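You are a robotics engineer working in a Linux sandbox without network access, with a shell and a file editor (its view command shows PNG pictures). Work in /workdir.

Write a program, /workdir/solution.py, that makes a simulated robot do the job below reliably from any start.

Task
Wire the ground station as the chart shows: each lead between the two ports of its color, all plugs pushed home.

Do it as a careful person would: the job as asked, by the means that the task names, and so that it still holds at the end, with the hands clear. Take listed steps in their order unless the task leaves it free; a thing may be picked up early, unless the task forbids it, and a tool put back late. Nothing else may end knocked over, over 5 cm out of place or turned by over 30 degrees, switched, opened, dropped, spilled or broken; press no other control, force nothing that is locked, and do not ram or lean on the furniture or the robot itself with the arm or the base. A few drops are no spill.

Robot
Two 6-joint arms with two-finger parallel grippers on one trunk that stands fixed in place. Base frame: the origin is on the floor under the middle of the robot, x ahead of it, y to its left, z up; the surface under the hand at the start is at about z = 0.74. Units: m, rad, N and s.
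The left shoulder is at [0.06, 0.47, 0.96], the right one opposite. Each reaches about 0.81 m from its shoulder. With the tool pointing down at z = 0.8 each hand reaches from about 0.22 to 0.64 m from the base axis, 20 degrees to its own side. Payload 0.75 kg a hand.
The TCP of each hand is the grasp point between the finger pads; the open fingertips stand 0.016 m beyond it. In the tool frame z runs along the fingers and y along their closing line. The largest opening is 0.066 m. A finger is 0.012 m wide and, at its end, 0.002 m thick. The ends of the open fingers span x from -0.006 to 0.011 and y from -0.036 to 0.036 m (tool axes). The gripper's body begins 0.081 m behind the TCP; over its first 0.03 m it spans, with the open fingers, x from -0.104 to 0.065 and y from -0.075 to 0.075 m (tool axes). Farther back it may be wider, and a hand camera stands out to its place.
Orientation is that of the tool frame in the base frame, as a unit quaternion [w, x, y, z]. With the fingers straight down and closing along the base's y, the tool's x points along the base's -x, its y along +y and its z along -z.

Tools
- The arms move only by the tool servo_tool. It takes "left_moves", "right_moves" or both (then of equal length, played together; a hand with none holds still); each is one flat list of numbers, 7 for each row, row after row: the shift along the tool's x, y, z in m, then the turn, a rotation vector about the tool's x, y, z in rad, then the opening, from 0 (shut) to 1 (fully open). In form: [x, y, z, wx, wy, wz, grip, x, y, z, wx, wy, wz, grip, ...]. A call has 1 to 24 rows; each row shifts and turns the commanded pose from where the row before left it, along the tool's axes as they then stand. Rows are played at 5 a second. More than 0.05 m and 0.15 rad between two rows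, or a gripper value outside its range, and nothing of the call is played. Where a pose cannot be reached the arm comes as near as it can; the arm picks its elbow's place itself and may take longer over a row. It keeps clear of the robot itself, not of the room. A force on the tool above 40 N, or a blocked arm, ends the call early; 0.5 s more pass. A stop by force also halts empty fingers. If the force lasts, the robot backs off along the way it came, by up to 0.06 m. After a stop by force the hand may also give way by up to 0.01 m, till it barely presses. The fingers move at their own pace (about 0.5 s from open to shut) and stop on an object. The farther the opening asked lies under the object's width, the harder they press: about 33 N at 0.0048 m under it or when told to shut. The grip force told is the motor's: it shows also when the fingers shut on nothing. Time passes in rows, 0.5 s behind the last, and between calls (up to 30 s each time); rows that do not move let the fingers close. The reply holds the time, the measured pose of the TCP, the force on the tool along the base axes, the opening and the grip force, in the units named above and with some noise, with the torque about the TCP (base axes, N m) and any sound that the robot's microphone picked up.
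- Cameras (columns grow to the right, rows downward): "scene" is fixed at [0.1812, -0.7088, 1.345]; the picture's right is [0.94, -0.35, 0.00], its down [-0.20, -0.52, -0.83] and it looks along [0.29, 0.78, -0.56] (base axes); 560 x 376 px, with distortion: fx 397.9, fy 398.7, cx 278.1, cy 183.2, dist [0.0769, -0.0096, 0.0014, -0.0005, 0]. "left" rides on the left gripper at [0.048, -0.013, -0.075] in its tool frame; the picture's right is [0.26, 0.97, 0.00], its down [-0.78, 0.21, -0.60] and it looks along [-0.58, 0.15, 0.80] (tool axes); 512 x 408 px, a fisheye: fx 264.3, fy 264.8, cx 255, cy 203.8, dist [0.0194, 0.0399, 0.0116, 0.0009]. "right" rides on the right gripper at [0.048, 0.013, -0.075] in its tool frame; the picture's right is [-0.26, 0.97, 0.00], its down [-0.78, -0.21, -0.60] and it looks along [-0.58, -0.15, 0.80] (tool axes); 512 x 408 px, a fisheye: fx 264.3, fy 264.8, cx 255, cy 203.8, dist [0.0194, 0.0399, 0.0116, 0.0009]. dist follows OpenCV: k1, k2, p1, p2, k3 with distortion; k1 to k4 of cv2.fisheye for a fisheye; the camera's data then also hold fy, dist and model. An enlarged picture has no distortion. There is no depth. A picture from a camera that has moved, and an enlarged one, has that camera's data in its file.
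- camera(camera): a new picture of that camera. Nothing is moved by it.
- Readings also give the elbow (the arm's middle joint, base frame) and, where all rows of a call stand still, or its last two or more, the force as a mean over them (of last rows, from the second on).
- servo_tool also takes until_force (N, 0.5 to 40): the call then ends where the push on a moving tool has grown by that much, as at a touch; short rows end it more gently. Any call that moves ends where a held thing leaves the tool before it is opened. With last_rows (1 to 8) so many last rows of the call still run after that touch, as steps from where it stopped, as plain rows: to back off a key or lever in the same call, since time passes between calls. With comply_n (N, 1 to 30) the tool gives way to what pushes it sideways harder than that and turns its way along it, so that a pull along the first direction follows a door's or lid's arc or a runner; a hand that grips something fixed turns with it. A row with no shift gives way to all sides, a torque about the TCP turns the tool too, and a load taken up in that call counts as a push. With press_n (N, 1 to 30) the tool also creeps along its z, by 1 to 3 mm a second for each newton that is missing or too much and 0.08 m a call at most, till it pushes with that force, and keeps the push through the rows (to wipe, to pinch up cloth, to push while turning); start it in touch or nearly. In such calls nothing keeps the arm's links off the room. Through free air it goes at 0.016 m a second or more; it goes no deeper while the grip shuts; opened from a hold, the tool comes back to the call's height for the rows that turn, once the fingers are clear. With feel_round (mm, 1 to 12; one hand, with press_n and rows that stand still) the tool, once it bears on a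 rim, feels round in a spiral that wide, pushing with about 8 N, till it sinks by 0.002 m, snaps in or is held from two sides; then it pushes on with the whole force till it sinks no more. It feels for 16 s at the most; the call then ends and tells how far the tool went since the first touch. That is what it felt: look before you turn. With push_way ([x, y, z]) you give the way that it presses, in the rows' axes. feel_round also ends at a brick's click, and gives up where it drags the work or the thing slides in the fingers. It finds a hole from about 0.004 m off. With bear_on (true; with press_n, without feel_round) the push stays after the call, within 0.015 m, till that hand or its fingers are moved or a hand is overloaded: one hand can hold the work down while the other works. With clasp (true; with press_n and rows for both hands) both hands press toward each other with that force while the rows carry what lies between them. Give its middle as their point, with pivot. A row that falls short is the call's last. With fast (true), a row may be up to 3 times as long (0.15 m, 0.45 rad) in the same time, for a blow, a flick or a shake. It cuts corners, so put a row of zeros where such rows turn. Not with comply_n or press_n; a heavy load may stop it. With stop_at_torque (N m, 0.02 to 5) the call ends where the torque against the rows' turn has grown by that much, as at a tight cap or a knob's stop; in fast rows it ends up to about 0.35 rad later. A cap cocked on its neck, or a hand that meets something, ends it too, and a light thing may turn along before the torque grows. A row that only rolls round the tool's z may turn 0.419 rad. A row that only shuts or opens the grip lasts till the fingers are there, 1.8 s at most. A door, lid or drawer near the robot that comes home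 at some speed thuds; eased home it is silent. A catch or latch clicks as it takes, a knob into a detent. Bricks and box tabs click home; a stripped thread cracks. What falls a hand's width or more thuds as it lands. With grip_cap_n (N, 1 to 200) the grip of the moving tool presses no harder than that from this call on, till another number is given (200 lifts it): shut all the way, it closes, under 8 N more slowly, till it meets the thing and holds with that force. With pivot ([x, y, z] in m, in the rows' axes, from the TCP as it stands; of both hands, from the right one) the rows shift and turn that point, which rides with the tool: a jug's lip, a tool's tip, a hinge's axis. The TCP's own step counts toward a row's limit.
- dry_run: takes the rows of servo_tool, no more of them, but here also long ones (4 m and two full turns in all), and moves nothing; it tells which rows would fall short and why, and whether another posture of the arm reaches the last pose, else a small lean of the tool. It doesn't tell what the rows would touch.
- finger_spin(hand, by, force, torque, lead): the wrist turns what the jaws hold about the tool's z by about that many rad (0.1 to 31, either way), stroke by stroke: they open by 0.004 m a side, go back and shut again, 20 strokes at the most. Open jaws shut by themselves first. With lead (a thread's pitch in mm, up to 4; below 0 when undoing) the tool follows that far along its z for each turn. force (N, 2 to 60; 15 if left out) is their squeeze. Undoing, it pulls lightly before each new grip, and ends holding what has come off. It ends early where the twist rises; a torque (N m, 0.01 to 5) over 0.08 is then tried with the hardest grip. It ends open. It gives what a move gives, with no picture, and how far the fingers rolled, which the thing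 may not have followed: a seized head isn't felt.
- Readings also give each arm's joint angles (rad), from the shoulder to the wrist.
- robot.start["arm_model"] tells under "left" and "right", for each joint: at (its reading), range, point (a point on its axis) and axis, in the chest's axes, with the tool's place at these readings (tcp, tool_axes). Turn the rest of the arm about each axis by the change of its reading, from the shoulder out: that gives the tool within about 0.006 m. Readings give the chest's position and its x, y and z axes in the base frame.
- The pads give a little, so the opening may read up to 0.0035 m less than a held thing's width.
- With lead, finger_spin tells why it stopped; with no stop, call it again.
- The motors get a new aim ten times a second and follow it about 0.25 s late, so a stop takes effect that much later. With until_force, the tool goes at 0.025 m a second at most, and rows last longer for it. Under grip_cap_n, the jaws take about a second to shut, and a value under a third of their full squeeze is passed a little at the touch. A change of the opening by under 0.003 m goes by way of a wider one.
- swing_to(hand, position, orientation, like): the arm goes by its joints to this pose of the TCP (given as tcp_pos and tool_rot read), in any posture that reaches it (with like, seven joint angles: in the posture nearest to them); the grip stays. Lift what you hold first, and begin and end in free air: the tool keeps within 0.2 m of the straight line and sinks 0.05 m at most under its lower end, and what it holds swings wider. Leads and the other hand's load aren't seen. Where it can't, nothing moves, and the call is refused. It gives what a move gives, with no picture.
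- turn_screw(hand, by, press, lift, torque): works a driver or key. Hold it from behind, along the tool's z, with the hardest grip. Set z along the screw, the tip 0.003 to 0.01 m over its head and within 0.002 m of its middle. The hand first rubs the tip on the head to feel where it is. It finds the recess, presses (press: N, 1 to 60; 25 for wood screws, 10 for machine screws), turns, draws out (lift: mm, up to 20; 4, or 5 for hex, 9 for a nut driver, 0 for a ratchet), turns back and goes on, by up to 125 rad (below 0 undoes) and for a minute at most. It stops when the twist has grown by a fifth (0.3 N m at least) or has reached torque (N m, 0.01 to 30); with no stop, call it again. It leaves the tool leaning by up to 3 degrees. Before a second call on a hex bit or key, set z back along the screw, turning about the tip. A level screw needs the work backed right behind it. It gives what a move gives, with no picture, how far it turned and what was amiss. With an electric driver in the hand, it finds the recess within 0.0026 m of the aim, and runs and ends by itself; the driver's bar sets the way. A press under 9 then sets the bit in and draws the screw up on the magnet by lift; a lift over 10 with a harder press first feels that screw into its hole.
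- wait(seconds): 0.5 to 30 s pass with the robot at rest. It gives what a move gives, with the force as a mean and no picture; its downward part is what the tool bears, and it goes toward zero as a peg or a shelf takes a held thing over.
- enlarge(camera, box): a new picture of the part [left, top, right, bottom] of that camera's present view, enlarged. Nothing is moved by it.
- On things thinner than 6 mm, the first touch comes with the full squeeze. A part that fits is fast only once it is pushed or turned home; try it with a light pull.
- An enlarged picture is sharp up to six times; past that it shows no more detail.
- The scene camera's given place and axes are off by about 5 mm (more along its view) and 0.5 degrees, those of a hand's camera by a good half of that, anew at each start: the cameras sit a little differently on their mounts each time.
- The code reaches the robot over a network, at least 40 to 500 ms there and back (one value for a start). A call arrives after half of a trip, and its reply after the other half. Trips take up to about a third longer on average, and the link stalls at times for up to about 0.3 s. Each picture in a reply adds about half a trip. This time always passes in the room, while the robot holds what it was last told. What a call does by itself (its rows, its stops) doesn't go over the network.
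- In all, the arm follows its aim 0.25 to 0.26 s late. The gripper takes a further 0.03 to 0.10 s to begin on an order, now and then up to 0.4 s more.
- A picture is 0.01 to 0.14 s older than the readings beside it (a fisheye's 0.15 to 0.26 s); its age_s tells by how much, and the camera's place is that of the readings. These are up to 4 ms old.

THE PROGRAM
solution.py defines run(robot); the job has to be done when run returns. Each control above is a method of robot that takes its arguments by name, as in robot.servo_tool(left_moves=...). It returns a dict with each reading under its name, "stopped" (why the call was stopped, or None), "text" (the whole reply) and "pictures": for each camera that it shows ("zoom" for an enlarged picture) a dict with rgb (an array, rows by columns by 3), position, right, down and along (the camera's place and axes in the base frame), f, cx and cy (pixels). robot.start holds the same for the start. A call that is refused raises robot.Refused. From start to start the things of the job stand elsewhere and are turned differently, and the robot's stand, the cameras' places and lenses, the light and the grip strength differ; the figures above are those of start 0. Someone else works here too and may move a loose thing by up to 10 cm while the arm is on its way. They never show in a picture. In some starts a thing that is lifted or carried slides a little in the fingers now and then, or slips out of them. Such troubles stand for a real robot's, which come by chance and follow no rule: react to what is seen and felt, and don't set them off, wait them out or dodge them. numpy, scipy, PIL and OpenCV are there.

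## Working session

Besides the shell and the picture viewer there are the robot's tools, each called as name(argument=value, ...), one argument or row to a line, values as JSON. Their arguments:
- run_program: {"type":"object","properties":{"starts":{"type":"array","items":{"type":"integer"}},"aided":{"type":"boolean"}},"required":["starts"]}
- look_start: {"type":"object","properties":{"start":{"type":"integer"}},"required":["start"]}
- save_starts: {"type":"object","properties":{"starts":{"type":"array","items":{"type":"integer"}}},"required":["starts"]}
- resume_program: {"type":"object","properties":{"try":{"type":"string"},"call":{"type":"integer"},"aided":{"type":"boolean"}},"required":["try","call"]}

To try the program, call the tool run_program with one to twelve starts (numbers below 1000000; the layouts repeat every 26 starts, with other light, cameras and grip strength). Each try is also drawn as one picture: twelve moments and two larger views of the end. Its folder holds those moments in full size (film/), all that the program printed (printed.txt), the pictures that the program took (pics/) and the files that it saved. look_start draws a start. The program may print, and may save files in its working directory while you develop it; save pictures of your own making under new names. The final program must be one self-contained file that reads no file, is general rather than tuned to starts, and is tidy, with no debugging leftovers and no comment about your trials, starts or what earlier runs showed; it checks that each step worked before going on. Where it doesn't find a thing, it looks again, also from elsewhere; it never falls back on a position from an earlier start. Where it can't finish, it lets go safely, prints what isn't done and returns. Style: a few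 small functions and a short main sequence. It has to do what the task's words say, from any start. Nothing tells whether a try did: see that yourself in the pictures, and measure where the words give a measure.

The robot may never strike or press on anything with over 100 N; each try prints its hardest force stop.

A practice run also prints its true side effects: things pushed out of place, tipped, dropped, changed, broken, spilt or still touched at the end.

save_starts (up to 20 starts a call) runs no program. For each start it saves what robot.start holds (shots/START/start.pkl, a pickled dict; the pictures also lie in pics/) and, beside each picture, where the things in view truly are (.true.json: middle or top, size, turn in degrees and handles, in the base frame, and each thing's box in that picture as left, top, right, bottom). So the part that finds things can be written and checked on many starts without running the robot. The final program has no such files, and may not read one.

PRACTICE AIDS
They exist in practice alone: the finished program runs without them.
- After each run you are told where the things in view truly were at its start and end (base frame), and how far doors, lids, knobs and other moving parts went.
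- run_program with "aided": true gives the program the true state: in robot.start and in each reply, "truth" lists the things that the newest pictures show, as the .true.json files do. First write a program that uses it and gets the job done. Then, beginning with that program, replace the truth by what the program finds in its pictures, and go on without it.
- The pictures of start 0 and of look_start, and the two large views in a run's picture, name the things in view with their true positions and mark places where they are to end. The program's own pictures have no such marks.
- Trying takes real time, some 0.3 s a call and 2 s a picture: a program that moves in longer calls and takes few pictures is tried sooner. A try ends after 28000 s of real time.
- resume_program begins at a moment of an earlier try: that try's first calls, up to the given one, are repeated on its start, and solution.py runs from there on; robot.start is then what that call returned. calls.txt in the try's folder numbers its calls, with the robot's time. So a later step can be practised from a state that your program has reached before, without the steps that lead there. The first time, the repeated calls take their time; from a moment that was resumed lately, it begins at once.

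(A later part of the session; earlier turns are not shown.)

```bash
cd /workdir && cat src/f_work.py
```

```text
# ---------------------------------------------------------------- the work

@dataclass
class Port:
    box: str
    label: str
    colour: str
    place: np.ndarray
    views: dict = field(default_factory=dict)  # for each arm that reaches it: place, skew and attitude, as that arm has them
    release: tuple = None  # once a plug was let go in it: the arm that did so, and its pose
    rise: float = None  # how high the label showed over that plug when it had just been pushed home
    filled: bool = False
    home: bool = False
    tries: int = 0
    failures: int = 0  # since the lead was last dragged
    dragged: bool = False
    holds: list = field(default_factory=list)  # the places where the lead was to be taken for a drag


@dataclass
class Step:
    """A plug to put into its port; or, with an attitude and an end, a bit of its cable to drag there."""
    port: Port
    arm: Arm
    spot: Spot
    rot: np.ndarray = None
    end: np.ndarray = None


def find_boxes(arms):
    """The rough middle of each box's front, from views along the desk."""
    best = {box: (0.0, None) for box in CHART}
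    for x, rise, first in ((0.34, 0.14, 0.3), (0.3, 0.12, 0.36), (0.36, 0.16, 0.33)):
        for arm in arms:
            for y in np.arange(first, -0.01, -0.12) * arm.sign:
                arm.move((x, y, DESK + rise), attitude(0, 0, 20))
                found = spot_faces(arm.look(np.array([x + 0.2, y, DESK + PORT_HEIGHT]), 130))
                best = {box: max(best[box], found[box], key=lambda match: match[0]) for box in CHART}
            arm.park()
        if all(score > 0.55 for score, _ in best.values()):
            break
    return {box: middle for box, (score, middle) in best.items() if score > 0.5}


def plugging_attitude(arm, box, middle):
    """The hand leans sideways to keep the wrist bent and in range, but only a little where it has to clear the tall box."""
    lean = np.interp(arm.sign * middle[1], (-0.01, 0.12, 0.18, 0.33), (-20, 0, 0, 15))
    return attitude(0, arm.sign * (np.clip(lean, -6, 6) if box == "MONITOR" else lean))


def measure_box(arm, box, middle, rot):
    """The middle and the skew of a box's front, as the arm has them where it will line a plug up."""
    for back, aside in ((0.11, 0), (0.13, 0), (0.12, 0.015), (0.12, -0.015)):
        arm.move((middle[0] - back, middle[1] + aside, DESK + 0.08), rot)
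        score, rough = spot_faces(arm.look(middle, 110))[box]
        if score > 0.45:
            arm.move(rough - 0.055 * X - rot @ HELD * (0, 1, 1), rot, step=0.02)
            view = arm.look(rough, 135)
            score, seen, skew = fit_face(view, box, spot_faces(view, 0.11)[box][1])
            NOTE('box', box=box, arm=arm.side, score=score, seen=seen, rough=(seen - rough) * 1000, skew=np.degrees(turn_between(np.eye(3), skew)))
            place = arm.pos + skew.T @ (seen - arm.pos)
            arm.move(arm.aim[0] + (-0.05, 0, 0.02))
            if score > 0.6:
                return place, skew
    return None


def survey(arms):
    """All ports, each measured by the arms that can plug into it."""
    boxes = find_boxes(arms)
    offsets = (Y * PORT_SPACING / 2, -Y * PORT_SPACING / 2)
    ports = {box: [Port(box, *marking, middle + offset) for marking, offset in zip(CHART[box], offsets)]
             for box, middle in boxes.items()}
    for arm in arms:
        for box, middle in sorted(boxes.items(), key=lambda item: -arm.sign * item[1][1]):
            rot = plugging_attitude(arm, box, middle)
            in_reach = [arm.reaches(port.place - BODY_LENGTH / 2 * X - rot @ HELD, rot) for port in ports[box]]
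            measured = measure_box(arm, box, middle, rot) if any(in_reach) else None
            for port, offset, reached in zip(ports[box], offsets, in_reach):
                if measured and reached:
                    port.place = measured[0] + offset
                    port.views[arm] = port.place, measured[1], rot
        arm.park()
    return [port for pair in ports.values() for port in pair if port.views]


def look_over(arm, ports, shift):
    """Maps of an arm's side of the desk."""
    (front, middle, _), desks = np.mean([port.place for port in ports], axis=0), []
    for x, y, pitch in ((0.29, 0.25, 0), (0.35, 0.27, 15), (0.31, 0.08, 5)):
        outward = np.clip(middle * arm.sign + y + shift[1], -0.02, 0.4)
        arm.move((x + shift[0], outward * arm.sign, DESK + 0.23 + shift[2]), attitude(0, 0, pitch))
        desks.append(DeskMap(arm.look(), np.array([front - 0.17, arm.pos[1]]), (0.21, 0.24)))
    arm.park()
    return desks


def lies_loose(spot, ports):
    """Whether a spot lies before the boxes, and is not the image of a plug that is already in."""
    camera = spot.seen_in.view.place
    seated = np.array([port.place - back * X for port in ports if port.filled and port.colour == spot.colour
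                       for back in (0.013, 0.05)]).reshape(-1, 3)
    images = camera + (seated - camera) * (camera[2] - spot.centre[2]) / (camera[2] - seated[:, 2:])
    return spot.centre[0] < ports[0].place[0] + 0.025 and all(distance(images, spot.centre) > 0.04)


def port_for(plug, plugs, ports):
    """Of the free ports of a plug's colour, the one toward which it lies, given that the lead's other plug needs the other."""
    def gap(plug, port):
        return (port.place - plug.centre - 0.3 * plug.axis)[1] ** 2

    partners = [other for other in plugs if other.colour == plug.colour and other is not plug]
    return min((port for port in ports if port.colour == plug.colour and not port.filled),
               key=lambda port: gap(plug, port) - sum(gap(other, port) for other in partners[:1]))


def loose_plugs(desks, ports):
    """The plugs that are still to go in, each from the view that was nearest to it."""
    wanted, plugs = sorted({port.colour for port in ports if not port.filled}), []
    found = [plug for desk in sum(desks.values(), []) for colour in wanted for plug in desk.plugs(colour) if lies_loose(plug, ports)]
    for plug in sorted(found, key=lambda plug: distance(plug.centre, plug.seen_in.view.place)):
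        if all(other.colour != plug.colour or distance(other.centre, plug.centre) > 0.06 for other in plugs):
            plugs.append(plug)
    return [replace(plug, port=port_for(plug, plugs, ports)) for plug in plugs]


def cable_ends(desks, ports, colours):
    """For the leads of these colours, the bit of cable that lies farthest from their ports."""
    for colour in colours:
        anchor = max((port for port in ports if port.colour == colour), key=lambda port: port.filled).place
        bits = [bit for desk in sum(desks.values(), []) for bit in desk.cable(colour, anchor)
                if bit.centre[0] < anchor[0] - 0.01 and distance(bit.centre, anchor) < CABLE_LENGTH + 0.08]
        if bits:
            end = max(bits, key=lambda bit: distance(bit.centre, anchor))
            yield replace(end, port=port_for(end, [], ports))


def keeps_clear(pos, rot, ports):
    """Whether the hand stays off the boxes, and off the desk beside their row, where other things may stand."""
    x, y, z = (pos + CORNERS @ rot.T).T
    row, tall = [port.place[1] for port in ports], [port.place[1] for port in ports if port.box == "MONITOR"]
    front = min(ports, key=lambda port: abs(port.place[1] - pos[1])).place[0]
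    on_box = (x > front - 0.012) & (z < DESK + np.where((np.abs(y[:, None] - tall) < 0.075).any(1), TALL_BOX, LOW_BOX))
    beside = (x > front - 0.175) & (z < DESK + SMALL_THING) & ((y > max(row) + 0.11) | (y < min(row) - 0.11))
    return not any(on_box | beside)


def grasp_attitude(arm, spot, ports, most_slant):
    """How the arm can take hold of a spot, slanted to it as little as the boxes and its reach allow; None if it cannot."""
    heading, slope = np.degrees([np.arctan2(spot.axis[1], spot.axis[0]), np.arcsin(spot.axis[2])])
    if any(port.filled and distance(port.place - 0.02 * X, spot.centre) < 0.075 for port in ports):
        return None
    for slant in sorted(np.arange(-most_slant, most_slant + 1, 10), key=abs):
        rot = attitude(heading + slant, 0, PITCH + np.clip(slope, -12, 12))
        pos = spot.centre - rot @ HELD
        if abs(heading + slant) < 150 and keeps_clear(pos, rot, ports) and arm.reaches(pos, rot):
            return rot
    return None


def hover(arm, spot, rot, locate):
    """Brings the hand over a spot, and finds the spot and how to take it anew in the view from there or from a little aside."""
    arm.opening = NARROW
    for aside in (0, 0.025, -0.025, 0):
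        pos = spot.centre - rot @ HELD + aside * rot[:, 1]
        arm.move(pos - 0.1 * rot[:, 2] if arm.reaches(pos - 0.1 * rot[:, 2], rot) else pos + 0.06 * Z, rot)
        nearer, turned = locate(DeskMap(arm.look(), spot.centre, (0.14, 0.14)), spot)
        if turned is not None:
            if distance(nearer.centre, spot.centre) < 0.04:
                return nearer, turned
            spot, rot = nearer, turned
    raise Trouble(f"the {spot.colour} lead did not lie to hand where it had been seen")


def close_on(arm, spot, rot, widest=WIDE):
    """Lowers the fingers on both sides of a spot till their tips rest on the desk, shuts them and lifts it."""
    pos, up = spot.centre - rot @ HELD, rot @ UP
    arm.opening = spot.room + 0.014 * np.linalg.norm(np.cross(spot.axis, rot @ FORWARD))
    arm.settle(pos + 0.012 * up, rot, 0.0012)
    arm.nudge(pos + 0.004 * up, rot, learn=False)
    lag = arm.pos - arm.aim[0]
    for _ in range(12):
        arm.move(arm.aim[0] - 0.002 * up)
        NOTE('  down', at=np.array([FORWARD, Y, UP]) @ rot.T @ (arm.pos - pos) * 1000, turn=np.degrees(turn_between(rot, arm.rot)), F=np.array(STATE['moved'][arm.side + '_wrist_force']))
        pressed = (arm.pos - arm.aim[0] - lag) @ up
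        if pressed > 0.0035:
            arm.move(arm.aim[0] + (pressed - 0.001) * up)
            break
    arm.grip(0)
    arm.grip(0)
    NOTE(' shut', at=np.array([FORWARD, Y, UP]) @ rot.T @ (arm.pos - pos) * 1000, slant=float(np.degrees(np.arcsin(np.cross(spot.axis, rot @ FORWARD)[2]))), w=arm.width * 1000)
    if arm.width > widest:
        arm.grip(spot.room)
        raise Trouble(f"the fingers caught more than the {spot.colour} lead")
    arm.move(arm.aim[0] + 0.04 * up - 0.015 * rot @ FORWARD, step=0.015)
    if arm.width < 0.0008:
        raise Trouble(f"the fingers missed the {spot.colour} lead")


def held_plug(arm, colour, view, slack=0.0):
    """The plug in the fingers, as the hand's camera has it. The slack allows for its having slid a little."""
    guess = Spot(colour, arm.pos + arm.rot @ HELD, arm.rot @ FORWARD)
    plug = fit_body(view, guess) if 0.008 < arm.width < 0.015 else None
    if plug is None or distance(plug.centre, guess.centre) > 0.016:
        raise Trouble(f"the {colour} plug is not in the fingers")
    ahead, _, above = np.array([FORWARD, Y, UP]) @ arm.rot.T @ (plug.centre - guess.centre)
    if max(ahead - 0.009, -ahead - 0.007, -above - 0.0045) > slack or plug.axis @ guess.axis < np.cos(np.radians(15)):
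        raise Trouble(f"the {colour} plug sits badly in the fingers")
    return plug


def pick_up(arm, plug, ports):
    def locate(desk, plug):
        nearer = min(desk.plugs(plug.colour), key=lambda other: distance(other.centre, plug.centre), default=None)
        return nearer, nearer and grasp_attitude(arm, nearer, ports, 40)

    widest = ONE_PLUG if plug.port.tries < 7 else WIDE
    plug, rot = hover(arm, plug, grasp_attitude(arm, plug, ports, 40), locate)
    arm.opening = NARROW + 0.014 * np.linalg.norm(np.cross(plug.axis, rot @ FORWARD))
    arm.move(plug.centre - rot @ HELD + 0.032 * rot @ UP, rot)
    for attempt in range(4):
        nearer = fit_body(arm.look(plug.centre, 70), plug)
        rot = nearer and grasp_attitude(arm, nearer, ports, 40)
        if rot is None:
            raise Trouble(f"from close by, the {plug.colour} plug did not lie to hand")
        agreed, plug = attempt and distance(nearer.centre, plug.centre) < 0.005, nearer
        if agreed:
            break
        arm.settle(plug.centre - rot @ HELD + 0.016 * rot @ UP, rot, 0.002)
    close_on(arm, plug, rot, widest)
    held_plug(arm, plug.colour, arm.look(arm.pos + arm.rot @ HELD, 60))


def line_up(arm, port, rot):
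    """Holds the plug before its port, a little aside so that the hole shows between the fingers.
    Returns the tool's pose for the pin to touch the hole, pointing straight in."""
    place, skew, _ = port.views[arm]
    pin, camera = BODY_LENGTH / 2 + PIN_LENGTH[port.colour], arm.mount[0] + arm.mount_error
    goal = place - pin * X - rot @ HELD
    for attempt in range(5):
        stand_off = (camera[1] + (0.008 - 0.001 * attempt) * arm.sign) * rot[:, 1] - (0.018 + 0.002 * attempt) * X
        arm.move(goal + stand_off - 0.01 * X, rot)
        arm.settle(goal + stand_off, rot, 0.002)
        view = arm.look(arm.pos + arm.rot @ (HELD + 0.012 * FORWARD), 60)
        plug = held_plug(arm, port.colour, view, slack=0.003)
        score, hole = find_mark(view, port.box, HOLE_RADIUS[port.colour], arm.pos + skew @ (place - arm.pos), skew, 0.008)
        if score > 0.55:
            place = arm.pos + skew.T @ (hole - arm.pos)
        correction = turn(np.cross(plug.axis, skew @ X))
        rot, goal = correction @ arm.rot, place - skew.T @ correction @ (plug.centre + pin * plug.axis - arm.pos)
        NOTE('line', score=score, turn=np.degrees(turn_between(arm.rot, rot)), off=(goal + stand_off - arm.pos) * 1000, hole=(place - port.views[arm][0]) * 1000)
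        if score > 0.55 and plug.axis @ skew @ X > np.cos(np.radians(2.5)) and distance(goal + stand_off, arm.pos) < 0.009:
            return goal, rot
    raise Trouble(f"the port {port.box} {port.label} did not show in front of the plug")


def push_home(arm, goal, rot, colour):
    """Feeds the pin into the hole in short steps, pushing harder where it sticks. Tells whether the plug snapped in."""
    push = 0.0
    while True:
        depth, snapped = arm.pos[0] - goal[0], "snap" in arm.heard
        if not snapped and (push > (25 if depth > 0.003 else 9) or arm.force > 32 or depth > PIN_LENGTH[colour] + 0.009):
            return False
        arm.nudge(goal + (depth + 0.0025) * X, rot, learn=False, push=push)
        NOTE('push', err=(arm.pos - goal) * 1000, push=push, colour=colour)
        if snapped:
            return True
        push += 2.5 * (arm.pos[0] - goal[0] < depth + 0.0012)


def let_go(arm, port):
    arm.move(arm.pos, arm.rot)
    arm.grip(NARROW)
    port.release, port.rise = (arm, arm.pos, arm.rot), None


def inspect(port):
    """Looks whether a plug is in the port, and by its place under the port's label whether it is home. Returns the plug."""
    arm, pos, rot = port.release
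    guess, skew = Spot(port.colour, pos + rot @ HELD, rot @ FORWARD), port.views[arm][1]
    for shift in (-0.012 * X, 0.01 * Z - 0.012 * X, -0.022 * X):
        arm.move(pos + 0.035 * rot @ UP + shift, rot, step=0.015)
        arm.opening = WIDE
        view = arm.look(guess.centre + 0.01 * X + 0.005 * Z, 75)
        plug = fit_body(view, guess)
        port.filled = port.home = plug is not None and distance(plug.centre, guess.centre) < 0.016
        NOTE('seated', port=port.box + port.label, off=plug and (plug.centre - guess.centre) * 1000)
        if port.filled:
            label = plug.centre + BODY_LENGTH / 2 * plug.axis + LABEL_RISE * skew @ Z
            score, seen = find_mark(view, port.box, port.label, label, skew, 0.008)
            NOTE('label', score=score, rise=(seen - label) @ skew * 1000)
            if score > 0.5:
                rise = (seen - label) @ skew @ Z
                port.rise = min(rise, 0.0004) if port.rise is None else port.rise
                port.home = rise < port.rise + 0.0005
                break
    return plug


def secure(port):
    """Checks the plug in a port. If it stands out, takes it again and pushes it home."""
    plug = inspect(port)
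    for _ in range(2):
        if port.filled and not port.home:
            arm, _, rot = port.release
            arm.opening = NARROW
            for height in (0.02, 0.008, 0):
                arm.settle(plug.centre - rot @ HELD + height * rot @ UP, rot, 0.001)
            arm.grip(0)
            NOTE('again', w=arm.width * 1000)
            push_home(arm, arm.pos - 0.006 * X, rot, port.colour)
            let_go(arm, port)
            plug = inspect(port)


def plug_in(arm, port):
    """Carries the held plug to its port and pushes it home. After a miss it backs off, looks again and aims a little aside."""
    place, _, rot = port.views[arm]
    arm.move((min(arm.aim[0][0], place[0] - 0.11), arm.aim[0][1], CARRY_HEIGHT))
    arm.move((place[0] - 0.11, place[1], CARRY_HEIGHT), rot)
    for offset in (0 * Z, 0 * Z, -Z, Z, Y, -Y):
        goal, rot = line_up(arm, port, rot)
        for short in (0.011, 0.008, 0.005, 0.002):
            arm.nudge(goal + 0.002 * offset - short * X, rot)
        NOTE('before', err=(arm.pos - goal) * 1000, colour=port.colour)
        if push_home(arm, goal + 0.002 * offset, rot, port.colour):
            let_go(arm, port)
            secure(port)
            break
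        arm.move(goal - 0.02 * X, rot, step=0.008)
    if not port.filled:
        raise Trouble(f"the {port.colour} plug did not snap into {port.box} {port.label}")


def check_all(arms, ports):
    """Looks at every plug once more, and counts a port as free if its plug has come out."""
    for arm in arms:
        own = [port for port in ports if port.release and port.release[0] is arm]
        for port in own:
            _, pos, rot = port.release
            arm.move(pos + (-0.06, 0, 0.055), rot)
            secure(port)
            arm.move(pos + (-0.06, 0, 0.055))
        if own:
            arm.park()


def pinned_length(plug, ports):
    """How far behind a plug another lead lies across its cable that it would pull out or sweep along on its way; else 0."""
    lengths, goal = [0.0], plug.port.place
    for colour in set(TINT) - {plug.colour}:
        ends = [port for port in ports if port.colour == colour]
        touches = [distance(point, plug.centre) for point in plug.seen_in.crossings(plug.colour, colour)
                   if (point - plug.centre)[1] * (point - goal)[1] < 0 and distance(point, plug.centre) < 0.15]
        if all(port.filled for port in ends):
            caught = sum(distance(port.place, goal) for port in ends) > CABLE_LENGTH + 0.05
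        else:
            caught = len(touches) > 125 and abs(goal[1] - plug.centre[1]) > 0.165
        lengths += touches if caught else []
    return max(lengths)


def hemmed_in(plug, ports):
    """Whether a neighbour is in the way of taking a plug: one whose own plug it would lever out, or any once a try failed."""
    neighbours = plug.seen_in.neighbours(plug)
    return any(plug.port.failures or port.filled and distance(port.place, plug.centre) < 0.17
               for port in ports if port.colour in neighbours)


def holds(arm, desk, near, ports, most_slant):
    """The free bits of a cable on the desk that the arm can take, with attitudes; near and roomy ones first."""
    seated = [port.place for port in ports if port.filled and port.colour == near.colour]
    bits = [replace(bit, room=TIGHT if desk.neighbours(bit, 0.035, 0.02) else NARROW) for bit in desk.cable(near.colour, near.centre)
            if all(distance(place, bit.centre) > 0.17 for place in seated) and not desk.neighbours(bit, 0.02, 0.011)]
    for bit in sorted(bits, key=lambda bit: distance(bit.centre, near.centre) + 0.06 * (bit.room == TIGHT)):
        for way in sorted((1, -1), key=lambda way: -way * bit.axis @ near.axis):
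            spot = replace(bit, axis=way * bit.axis)
            rot = grasp_attitude(arm, spot, ports, most_slant)
            if rot is not None:
                yield spot, rot


def drag_cost(step, plug, desks, ports):
    """How poor a choice a drag is. The cable leaves the fingers straight and then trails behind."""
    port, spot, end = step.port, step.spot, step.end
    length, trailing = distance(spot.centre, plug.centre), unit(plug.centre - end)
    directness = spot.axis @ unit(plug.centre - spot.centre)
    straight = np.sign(directness) * step.rot @ FORWARD
    rest = CABLE_LENGTH - 1.2 * length if abs(directness) > 0.7 else 0
    taut = any(distance(end, other.place) > max(distance(spot.centre, other.place), rest)
               for other in ports if other.filled and other.colour == plug.colour)
    if taut or trailing @ straight < 0 or distance(end, plug.centre) < length + 0.05:
        return np.inf
    way = unit(0.05 * straight + (length - 0.04) * trailing)
    drawn = replace(plug, centre=end + (length + 0.015) * way, axis=way)
    cost = length + distance(end, spot.centre) + 0.15 * np.linalg.norm(np.cross(spot.axis, straight))
    cost += 0.5 * (1 - abs(directness)) + 0.15 * (spot.room == TIGHT)
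    cost += 0.3 * sum(distance(spot.centre, place) < 0.02 for place in port.holds)
    cost += 0.3 * any(desk.neighbours(drawn, half_width=0.025) for desk in sum(desks.values(), []))
    cost += 3 * max(0, drawn.centre[0] - (port.place[0] - 0.11)) + 10 * max(0, NEAR_EDGE - min(end[0], drawn.centre[0]))
    if arm_for(drawn, ports, 0) is None:
        cost += 1 + 4 * distance(drawn.centre, port.place - 0.17 * X)
    return cost


def plan_drag(plug, desks, ports, bold):
    """The best drag that brings a plug to hand; None if there is none."""
    ends = [np.array([x, y, plug.centre[2]]) for x, y in product(np.arange(0.27, 0.43, 0.03), np.arange(-0.36, 0.37, 0.04))]
    port, least, steps = plug.port, max(0.045, pinned_length(plug, ports)), []
    for arm in desks:
        for desk in desks[arm]:
            usable = ((spot, rot) for spot, rot in holds(arm, desk, plug, ports, 50)
                      if distance(spot.centre, plug.centre) > least and (spot.room > TIGHT or bold or port.failures))
            steps += [Step(port, arm, spot, rot, end) for spot, rot in islice(usable, 0, 22, 7) for end in ends
                      if arm.reaches(end - rot @ HELD, rot) and keeps_clear(end - rot @ HELD, rot, ports)]
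    costs = [drag_cost(step, plug, desks, ports) for step in steps]
    NOTE('plan', cost=float(min(costs, default=np.inf)), n=len(steps))
    return steps[np.argmin(costs)] if min(costs, default=np.inf) < np.inf else None


def drag(arm, planned, rot, end, ports):
    """Takes a lead by its cable, near the planned spot, and drags it along the desk."""
    def locate(desk, spot):
        near = ((bit, rot) for bit, rot in holds(arm, desk, spot, ports, 60)
                if distance(bit.centre, planned.centre) < 0.055 and bit.axis @ planned.axis > 0)
        return next(near, (None, None))

    spot, rot = hover(arm, planned, rot, locate)
    for height in (0.032, 0.018):
        arm.move(spot.centre - rot @ HELD + height * Z, rot)
        spot, rot = locate(DeskMap(arm.look(), spot.centre, (0.05, 0.05)), spot)
        if rot is None:
            raise Trouble(f"from close by, the {planned.colour} cable did not lie to hand")
    close_on(arm, replace(spot, centre=spot.centre + 0.004 * rot @ FORWARD), rot)
    arm.move((*(end - rot @ HELD)[:2], DESK + 0.045), step=0.015)
    NOTE('dragged', w=arm.width * 1000, room=spot.room * 1000)


def withdraw(arm, ports):
    """Lays down whatever the fingers hold, clear of the boxes, and parks the arm."""
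    for _ in range(3):
        try:
            if arm.opening == 0 and arm.width > 0.0008:
                clear = min(arm.pos[0], ports[0].place[0] - 0.11)
                arm.move((clear, *arm.pos[1:]), arm.rot, step=0.015)
                arm.nudge(np.array([clear, arm.pos[1], DESK + 0.027]), attitude(angles_of(arm.rot)[0], 0), learn=False)
            arm.grip(arm.opening or NARROW)
            return arm.park()
        except Trouble as trouble:
            print(trouble)
            arm.opening = NARROW


def arm_for(plug, ports, most_slant=20):
    """The arm that reaches a plug's port and can take the plug most squarely; None if there is none."""
    arms = sorted(plug.port.views, key=lambda arm: distance(arm.shoulder, plug.centre))
    return next((arm for slant in range(0, most_slant + 1, 10) for arm in arms
                 if grasp_attitude(arm, plug, ports, slant) is not None), None)


def goes_first(plug, plugs, ports):
    """Of a lead's two loose plugs, the one nearer to its port goes first; it then draws the other along."""
    def way(plug):
        return abs(plug.port.place[1] - plug.centre[1]) + 0.05 * plug.port.failures

    ways = [way(other) for other in plugs if other.colour == plug.colour and other is not plug]
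    return way(plug) <= min(ways, default=0.15) or any(port.filled for port in ports if port.colour == plug.colour)


def urgency(plug, plugs, ports):
    """Leads near the boxes come first, before cables hang over them, and so does one that is half wired or was just dragged."""
    ahead = max(other.centre[0] for other in plugs if other.colour == plug.colour) + 0.03 * (arm_for(plug, ports) is None)
    begun = any(port.filled for port in ports if port.colour == plug.colour)
    return ahead + 0.1 * begun + 0.15 * plug.port.dragged - 0.03 * plug.port.tries - 0.04 * bool(plug.seen_in.neighbours(plug))


def plan_step(plug, desks, ports, bold):
    """Plugging a plug in, or a drag to a better place if it does not lie free to hand; None if neither can be done."""
    port, arm = plug.port, arm_for(plug, ports, 40 if plug.port.failures > 2 else 20)
    pinned = pinned_length(plug, ports) > 0 and len(port.holds) < 6
    hemmed = hemmed_in(plug, ports) and len(port.holds) < 3
    NOTE('handle', colour=plug.colour, at=plug.centre, port=port.box + port.label, arm=arm and arm.side, bold=bold, crowded=hemmed, pinned=float(pinned_length(plug, ports)), near=','.join(plug.seen_in.neighbours(plug)))
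    step = plan_drag(plug, desks, ports, bold) if arm is None or pinned or hemmed or port.failures % 3 == 2 else None
    if step is None and (bold or not pinned):
        arm = arm_for(plug, ports, 40) if bold else arm
        step = arm and Step(port, arm, plug)
    return step


def best_step(plugs, desks, ports, bold):
    """The most urgent step that can be done. When bold, also one that had better wait, or a drag of a lead whose plug is hidden."""
    ready = sorted((plug for plug in plugs if bold or goes_first(plug, plugs, ports)),
                   key=lambda plug: (urgency(plug, plugs, ports), goes_first(plug, plugs, ports)), reverse=True)
    hidden = {port.colour for port in ports if bold and not port.filled} - {plug.colour for plug in plugs}
    steps = chain((plan_step(plug, desks, ports, bold) for plug in ready),
                  (plan_drag(bit, desks, ports, bold) for bit in cable_ends(desks, ports, sorted(hidden))))
    return next(filter(None, steps), None)


def next_step(arms, ports):
    """Looks at the desk, from more places while a plug is missing or no step offers itself, and chooses what to do."""
    desks = {arm: [] for arm in arms}
    for shift in LOOK_SHIFTS:
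        for arm in arms:
            desks[arm] += look_over(arm, ports, shift)
        plugs = loose_plugs(desks, ports)
        NOTE('plugs', seen=len(plugs), free=sum(not port.filled for port in ports))
        step = best_step(plugs, desks, ports, bold=False)
        if step and len(plugs) >= sum(not port.filled for port in ports):
            break
    return step or best_step(plugs, desks, ports, bold=True)


def carry_out(step, ports):
    """Does a step and keeps count of how it went."""
    port, arm = step.port, step.arm
    port.tries += 1
    try:
        if step.end is None:
            pick_up(arm, step.spot, ports)
            plug_in(arm, port)
        else:
            port.holds.append(step.spot.centre)
            NOTE('tug', arm=arm.side, at=step.spot.centre, angles=angles_of(step.rot), end=step.end, room=step.spot.room * 1000)
            drag(arm, step.spot, step.rot, step.end, ports)
            port.dragged, port.failures = True, 0
    except Trouble as trouble:
        print(trouble)
        port.failures += 1
    withdraw(arm, ports)


def wire(arms, ports):
    """Does step after step, till all plugs are seen to be in."""
    idle = 0
    for _ in range(MOST_ROUNDS):
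        try:
            step = next_step(arms, ports)
            if step:
                carry_out(step, ports)
            if not (step and step.port.filled) or all(port.filled for port in ports):
                check_all(arms, ports)
            idle = 0 if step else idle + 1
            if idle > 2 or all(port.filled for port in ports):
                return
        except Trouble as trouble:
            print(trouble)
            for arm in arms:
                withdraw(arm, ports)
    check_all(arms, ports)


def run(robot):
    arms, ports = [Arm(robot, side) for side in ("left", "right")], []
    try:
        for arm in arms:
            arm.calibrate()
            arm.park()
        ports = survey(arms)
        if ports:
            wire(arms, ports)
    except Trouble as trouble:
        print(trouble)
        for arm in arms:
            withdraw(arm, ports)
    done = {(port.box, port.label) for port in ports if port.home}
    missing = [f"{box} {label}" for box in CHART for label, _ in CHART[box] if (box, label) not in done]
    print("Not pushed home: " + ", ".join(missing) if missing else "All eight plugs are home.")
```

```bash
cd /workdir && ls; ls -d */ | head -50; ls tries 2>/dev/null | tail -5; cat dev/mkres.sh; cat src/z_hook.py
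```

```text
dev
grid.py
mk.sh
mont.py
mont2.py
pics
runs
shots
solution.py
src
src_016
src_017
src_022
src_024
src_025
src_026
src_028
src_029
src_031
src_036
start0
v
dev/
pics/
runs/
shots/
src/
src_016/
src_017/
src_022/
src_024/
src_025/
src_026/
src_028/
src_029/
src_031/
src_036/
start0/
v/
#!/bin/bash
# resume build: src without hook + given tail
cd /workdir; (cat src/[a-y]_*.py; echo; echo "def NOTE(*a,**k): pass"; cat $1) > solution.py


# ======================================================== development hooks
import pickle, sys, traceback
np.set_printoptions(precision=3, suppress=True, linewidth=200)
MOST_ROUNDS = 26
LOG, STATE = [], dict(calls=0, reply=None, moved=None, arm=None)
def fmt(v):
    if isinstance(v, np.ndarray): return '[' + ' '.join(f'{x:.3f}' if np.abs(v).max() < 0.8 and np.abs(v).max() > 0.2 and len(v) == 3 and abs(v[2] - 0.76) < 0.06 else f'{x:.1f}' for x in v) + ']'
    return f'{v:.2f}' if isinstance(v, float) else str(v)
def true_plug(colour, pos):
    t = [t for t in (STATE['reply'].get('truth') or []) if t['name'] == colour + ' plug']
    return min(t, key=lambda t: distance(np.array(t['centre']), pos), default=None)
def NOTE(tag, **k):
    extra = ''
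    if tag in ('before', 'in', 'felt', 'push'):
        a, r = STATE['arm'], STATE['moved']; t = true_plug(k.pop('colour'), a.pos)
        extra = f" F{fmt(np.array(r[a.side + '_wrist_force']))} w{a.width * 1000:.1f} {r.get('heard') or ''}" + (f" true {t['centre']} {t['yaw']} {t['tilt']}" if t else '')
        if tag == 'felt': extra += ' | ' + ' '.join(l for l in r['text'].split('\n') if ':' not in l or 'stop' in l or 'fe' in l[:3])[:300]
    _print(f"{STATE['calls']:4d}", tag, ' '.join(f'{n}={fmt(v)}' for n, v in k.items()) + extra, file=NOTES, flush=True)
NOTES, _print = open('notes.txt', 'w'), print
def print(*a):
    _print(*a, file=NOTES, flush=True)
    if str(a[0]).startswith(('All', 'Not')): _print(*a)
class Proxy:
    def __init__(self, robot): self._r = robot; self.start = robot.start; self.Refused = robot.Refused
    def __getattr__(self, name):
        f = getattr(self._r, name)
        def call(**k):
            r = f(**k); STATE['calls'] += 1; STATE['time'] = r.get('time'); STATE['reply'] = r
            if name == 'servo_tool': STATE['moved'] = r
            else: STATE['pic'] = next(iter(r['pictures'].values()))
            return r
        return call
_look = Arm.look
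def look(self, *a):
    v = _look(self, *a); STATE['arm'] = self
    LOG.append(dict(tag=sys._getframe(1).f_code.co_name, call=STATE['calls'], side=self.side, pic=STATE['pic'], balance=self.balance, truth=STATE['reply'].get('truth'), pos=self.pos, rot=self.rot, width=self.width, shift=self.rot @ self.mount_error))
    return v
Arm.look = look
_fit = fit_body
def fit_body(view, guess):
    p = _fit(view, guess); a = STATE['arm']; t = true_plug(guess.colour, guess.centre)
    LOG[-1].update(guess=(guess.colour, guess.centre, guess.axis), fit=p and (p.centre, p.axis))
    if p:
        B = np.array([FORWARD, Y, UP]) @ a.rot.T; ax = B @ p.axis
        NOTE('  fit', q=float(QUALITY[0]), tool=B @ (p.centre - a.pos - a.rot @ HELD) * 1000, yaw_pitch=np.degrees(ax[1:]), w=a.width * 1000, true=t and (t['centre'], t['yaw'], t['tilt']))
    else: NOTE('  fit failed', q=float(QUALITY[0]))
    return p
_run = run
def run(robot):
    try: _run(Proxy(robot))
    except Exception: traceback.print_exc(file=sys.stdout)
    finally:
        for e in LOG: e['pic'] = dict(e['pic'], rgb=None, png=cv2.imencode('.png', e['pic']['rgb'])[1])
        pickle.dump(LOG, open('log.pkl', 'wb'))
```

```bash
cd /workdir && ls runs | tail -15; ls runs/036_start1042; grep -n "RECORDER\|did not snap" runs/036_start1042/notes.txt | cut -c1-200 | head -60
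```

```text
033_start59
034_start59
035_start59
036_start1041
036_start1042
036_start1043
036_start1044
036_start1045
036_start1048
036_start1049
036_start1051
036_start1053
036_start1055
036_start1056
036_start1057
calls.txt
film
film.png
log.pkl
notes.txt
pics
printed.txt
solution.py
7:  56 box box=RECORDER arm=left score=0.86 seen=[0.531 -0.020 0.779] rough=[-2.4 1.7 0.3] skew=[1.2 -0.5 -1.4]
9:  73 box box=RECORDER arm=right score=0.85 seen=[0.530 -0.013 0.783] rough=[0.0 -3.4 -4.2] skew=[-3.5 -1.7 3.7]
269: 992 handle colour=yellow at=[0.342 -0.163 0.746] port=RECORDERIN arm=right bold=False crowded=False pinned=0.00 near=
326:1103 seated port=RECORDERIN off=[-0.2 0.3 -1.0]
348:1180 seated port=RECORDERIN off=[1.1 -0.0 -1.3]
357:1218 handle colour=green at=[0.331 0.172 0.746] port=RECORDEROUT arm=left bold=False crowded=False pinned=0.04 near=blue,red
377:1269 seated port=RECORDERIN off=[0.6 -0.1 -1.6]
386:1307 handle colour=green at=[0.309 0.112 0.746] port=RECORDEROUT arm=left bold=False crowded=False pinned=0.00 near=blue
405:1358 seated port=RECORDERIN off=[0.8 0.0 -1.2]
414:1396 handle colour=green at=[0.372 0.079 0.746] port=RECORDEROUT arm=left bold=False crowded=True pinned=0.00 near=yellow
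434:1448 seated port=RECORDERIN off=[0.6 0.3 -1.3]
443:1486 handle colour=green at=[0.354 -0.143 0.746] port=RECORDEROUT arm=right bold=False crowded=False pinned=0.00 near=
445:1510 handle colour=green at=[0.359 -0.144 0.746] port=RECORDEROUT arm=right bold=False crowded=False pinned=0.00 near=
447:1534 handle colour=green at=[0.359 -0.144 0.746] port=RECORDEROUT arm=right bold=False crowded=False pinned=0.00 near=
504:the green plug did not snap into RECORDER OUT
515:1683 seated port=RECORDERIN off=[0.8 0.2 -1.2]
524:1721 handle colour=green at=[0.424 -0.072 0.747] port=RECORDEROUT arm=right bold=False crowded=True pinned=0.00 near=blue
527:1745 handle colour=green at=[0.431 -0.071 0.747] port=RECORDEROUT arm=right bold=False crowded=True pinned=0.00 near=blue
530:1769 handle colour=green at=[0.431 -0.071 0.747] port=RECORDEROUT arm=right bold=False crowded=True pinned=0.00 near=blue
548:1818 seated port=RECORDERIN off=[0.8 0.5 -1.7]
557:1856 handle colour=green at=[0.372 -0.124 0.746] port=RECORDEROUT arm=right bold=False crowded=False pinned=0.00 near=
559:1880 handle colour=green at=[0.378 -0.124 0.746] port=RECORDEROUT arm=right bold=False crowded=False pinned=0.00 near=
561:1904 handle colour=green at=[0.378 -0.124 0.746] port=RECORDEROUT arm=right bold=False crowded=False pinned=0.00 near=
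618:the green plug did not snap into RECORDER OUT
629:2061 seated port=RECORDERIN off=[0.2 0.2 -1.2]
638:2099 handle colour=green at=[0.428 -0.070 0.747] port=RECORDEROUT arm=right bold=False crowded=False pinned=0.00 near=blue
640:2123 handle colour=green at=[0.434 -0.070 0.747] port=RECORDEROUT arm=right bold=False crowded=False pinned=0.00 near=blue
642:2147 handle colour=green at=[0.434 -0.070 0.747] port=RECORDEROUT arm=right bold=False crowded=False pinned=0.00 near=blue
697:the green plug did not snap into RECORDER OUT
708:2301 seated port=RECORDERIN off=[0.8 0.6 -1.4]
717:2339 handle colour=green at=[0.425 -0.071 0.747] port=RECORDEROUT arm=right bold=False crowded=False pinned=0.00 near=blue
720:2363 handle colour=green at=[0.431 -0.071 0.747] port=RECORDEROUT arm=right bold=False crowded=False pinned=0.00 near=blue
723:2387 handle colour=green at=[0.431 -0.071 0.747] port=RECORDEROUT arm=right bold=False crowded=False pinned=0.00 near=blue
742:2439 seated port=RECORDERIN off=[0.6 0.5 -1.5]
751:2477 handle colour=green at=[0.369 -0.061 0.746] port=RECORDEROUT arm=right bold=False crowded=False pinned=0.00 near=
753:2501 handle colour=green at=[0.369 -0.061 0.746] port=RECORDEROUT arm=right bold=False crowded=False pinned=0.00 near=
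755:2525 handle colour=green at=[0.369 -0.061 0.746] port=RECORDEROUT arm=right bold=False crowded=False pinned=0.00 near=
814:the green plug did not snap into RECORDER OUT
825:2682 seated port=RECORDERIN off=[0.2 0.8 -1.4]
834:2720 handle colour=green at=[0.418 -0.073 0.747] port=RECORDEROUT arm=right bold=False crowded=False pinned=0.00 near=blue
836:2744 handle colour=green at=[0.425 -0.073 0.747] port=RECORDEROUT arm=right bold=False crowded=False pinned=0.00 near=blue
838:2768 handle colour=green at=[0.425 -0.073 0.747] port=RECORDEROUT arm=right bold=False crowded=False pinned=0.00 near=blue
895:the green plug did not snap into RECORDER OUT
906:2923 seated port=RECORDERIN off=[0.6 1.0 -1.5]
915:2961 handle colour=green at=[0.422 -0.070 0.747] port=RECORDEROUT arm=right bold=False crowded=False pinned=0.00 near=blue
918:2985 handle colour=green at=[0.428 -0.070 0.747] port=RECORDEROUT arm=right bold=False crowded=False pinned=0.00 near=blue
921:3009 handle colour=green at=[0.428 -0.070 0.747] port=RECORDEROUT arm=right bold=False crowded=False pinned=0.00 near=blue
939:3059 seated port=RECORDERIN off=[0.5 1.0 -1.8]
948:3097 handle colour=green at=[0.377 -0.152 0.746] port=RECORDEROUT arm=right bold=False crowded=False pinned=0.00 near=
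950:3121 handle colour=green at=[0.382 -0.151 0.746] port=RECORDEROUT arm=right bold=False crowded=False pinned=0.00 near=
952:3145 handle colour=green at=[0.382 -0.151 0.746] port=RECORDEROUT arm=right bold=False crowded=False pinned=0.00 near=
1007:the green plug did not snap into RECORDER OUT
1018:3300 seated port=RECORDERIN off=[0.9 1.0 -1.9]
1027:3338 handle colour=green at=[0.426 -0.073 0.747] port=RECORDEROUT arm=right bold=False crowded=False pinned=0.00 near=blue
1029:3362 handle colour=green at=[0.433 -0.073 0.747] port=RECORDEROUT arm=right bold=False crowded=False pinned=0.00 near=blue
1031:3386 handle colour=green at=[0.433 -0.073 0.747] port=RECORDEROUT arm=right bold=False crowded=False pinned=0.00 near=blue
1087:the green plug did not snap into RECORDER OUT
1098:3545 seated port=RECORDERIN off=[0.5 1.1 -1.3]
1116:3581 seated port=RECORDERIN off=[0.1 1.2 -1.5]
1139:Not pushed home: POWER B, RECORDER OUT
```

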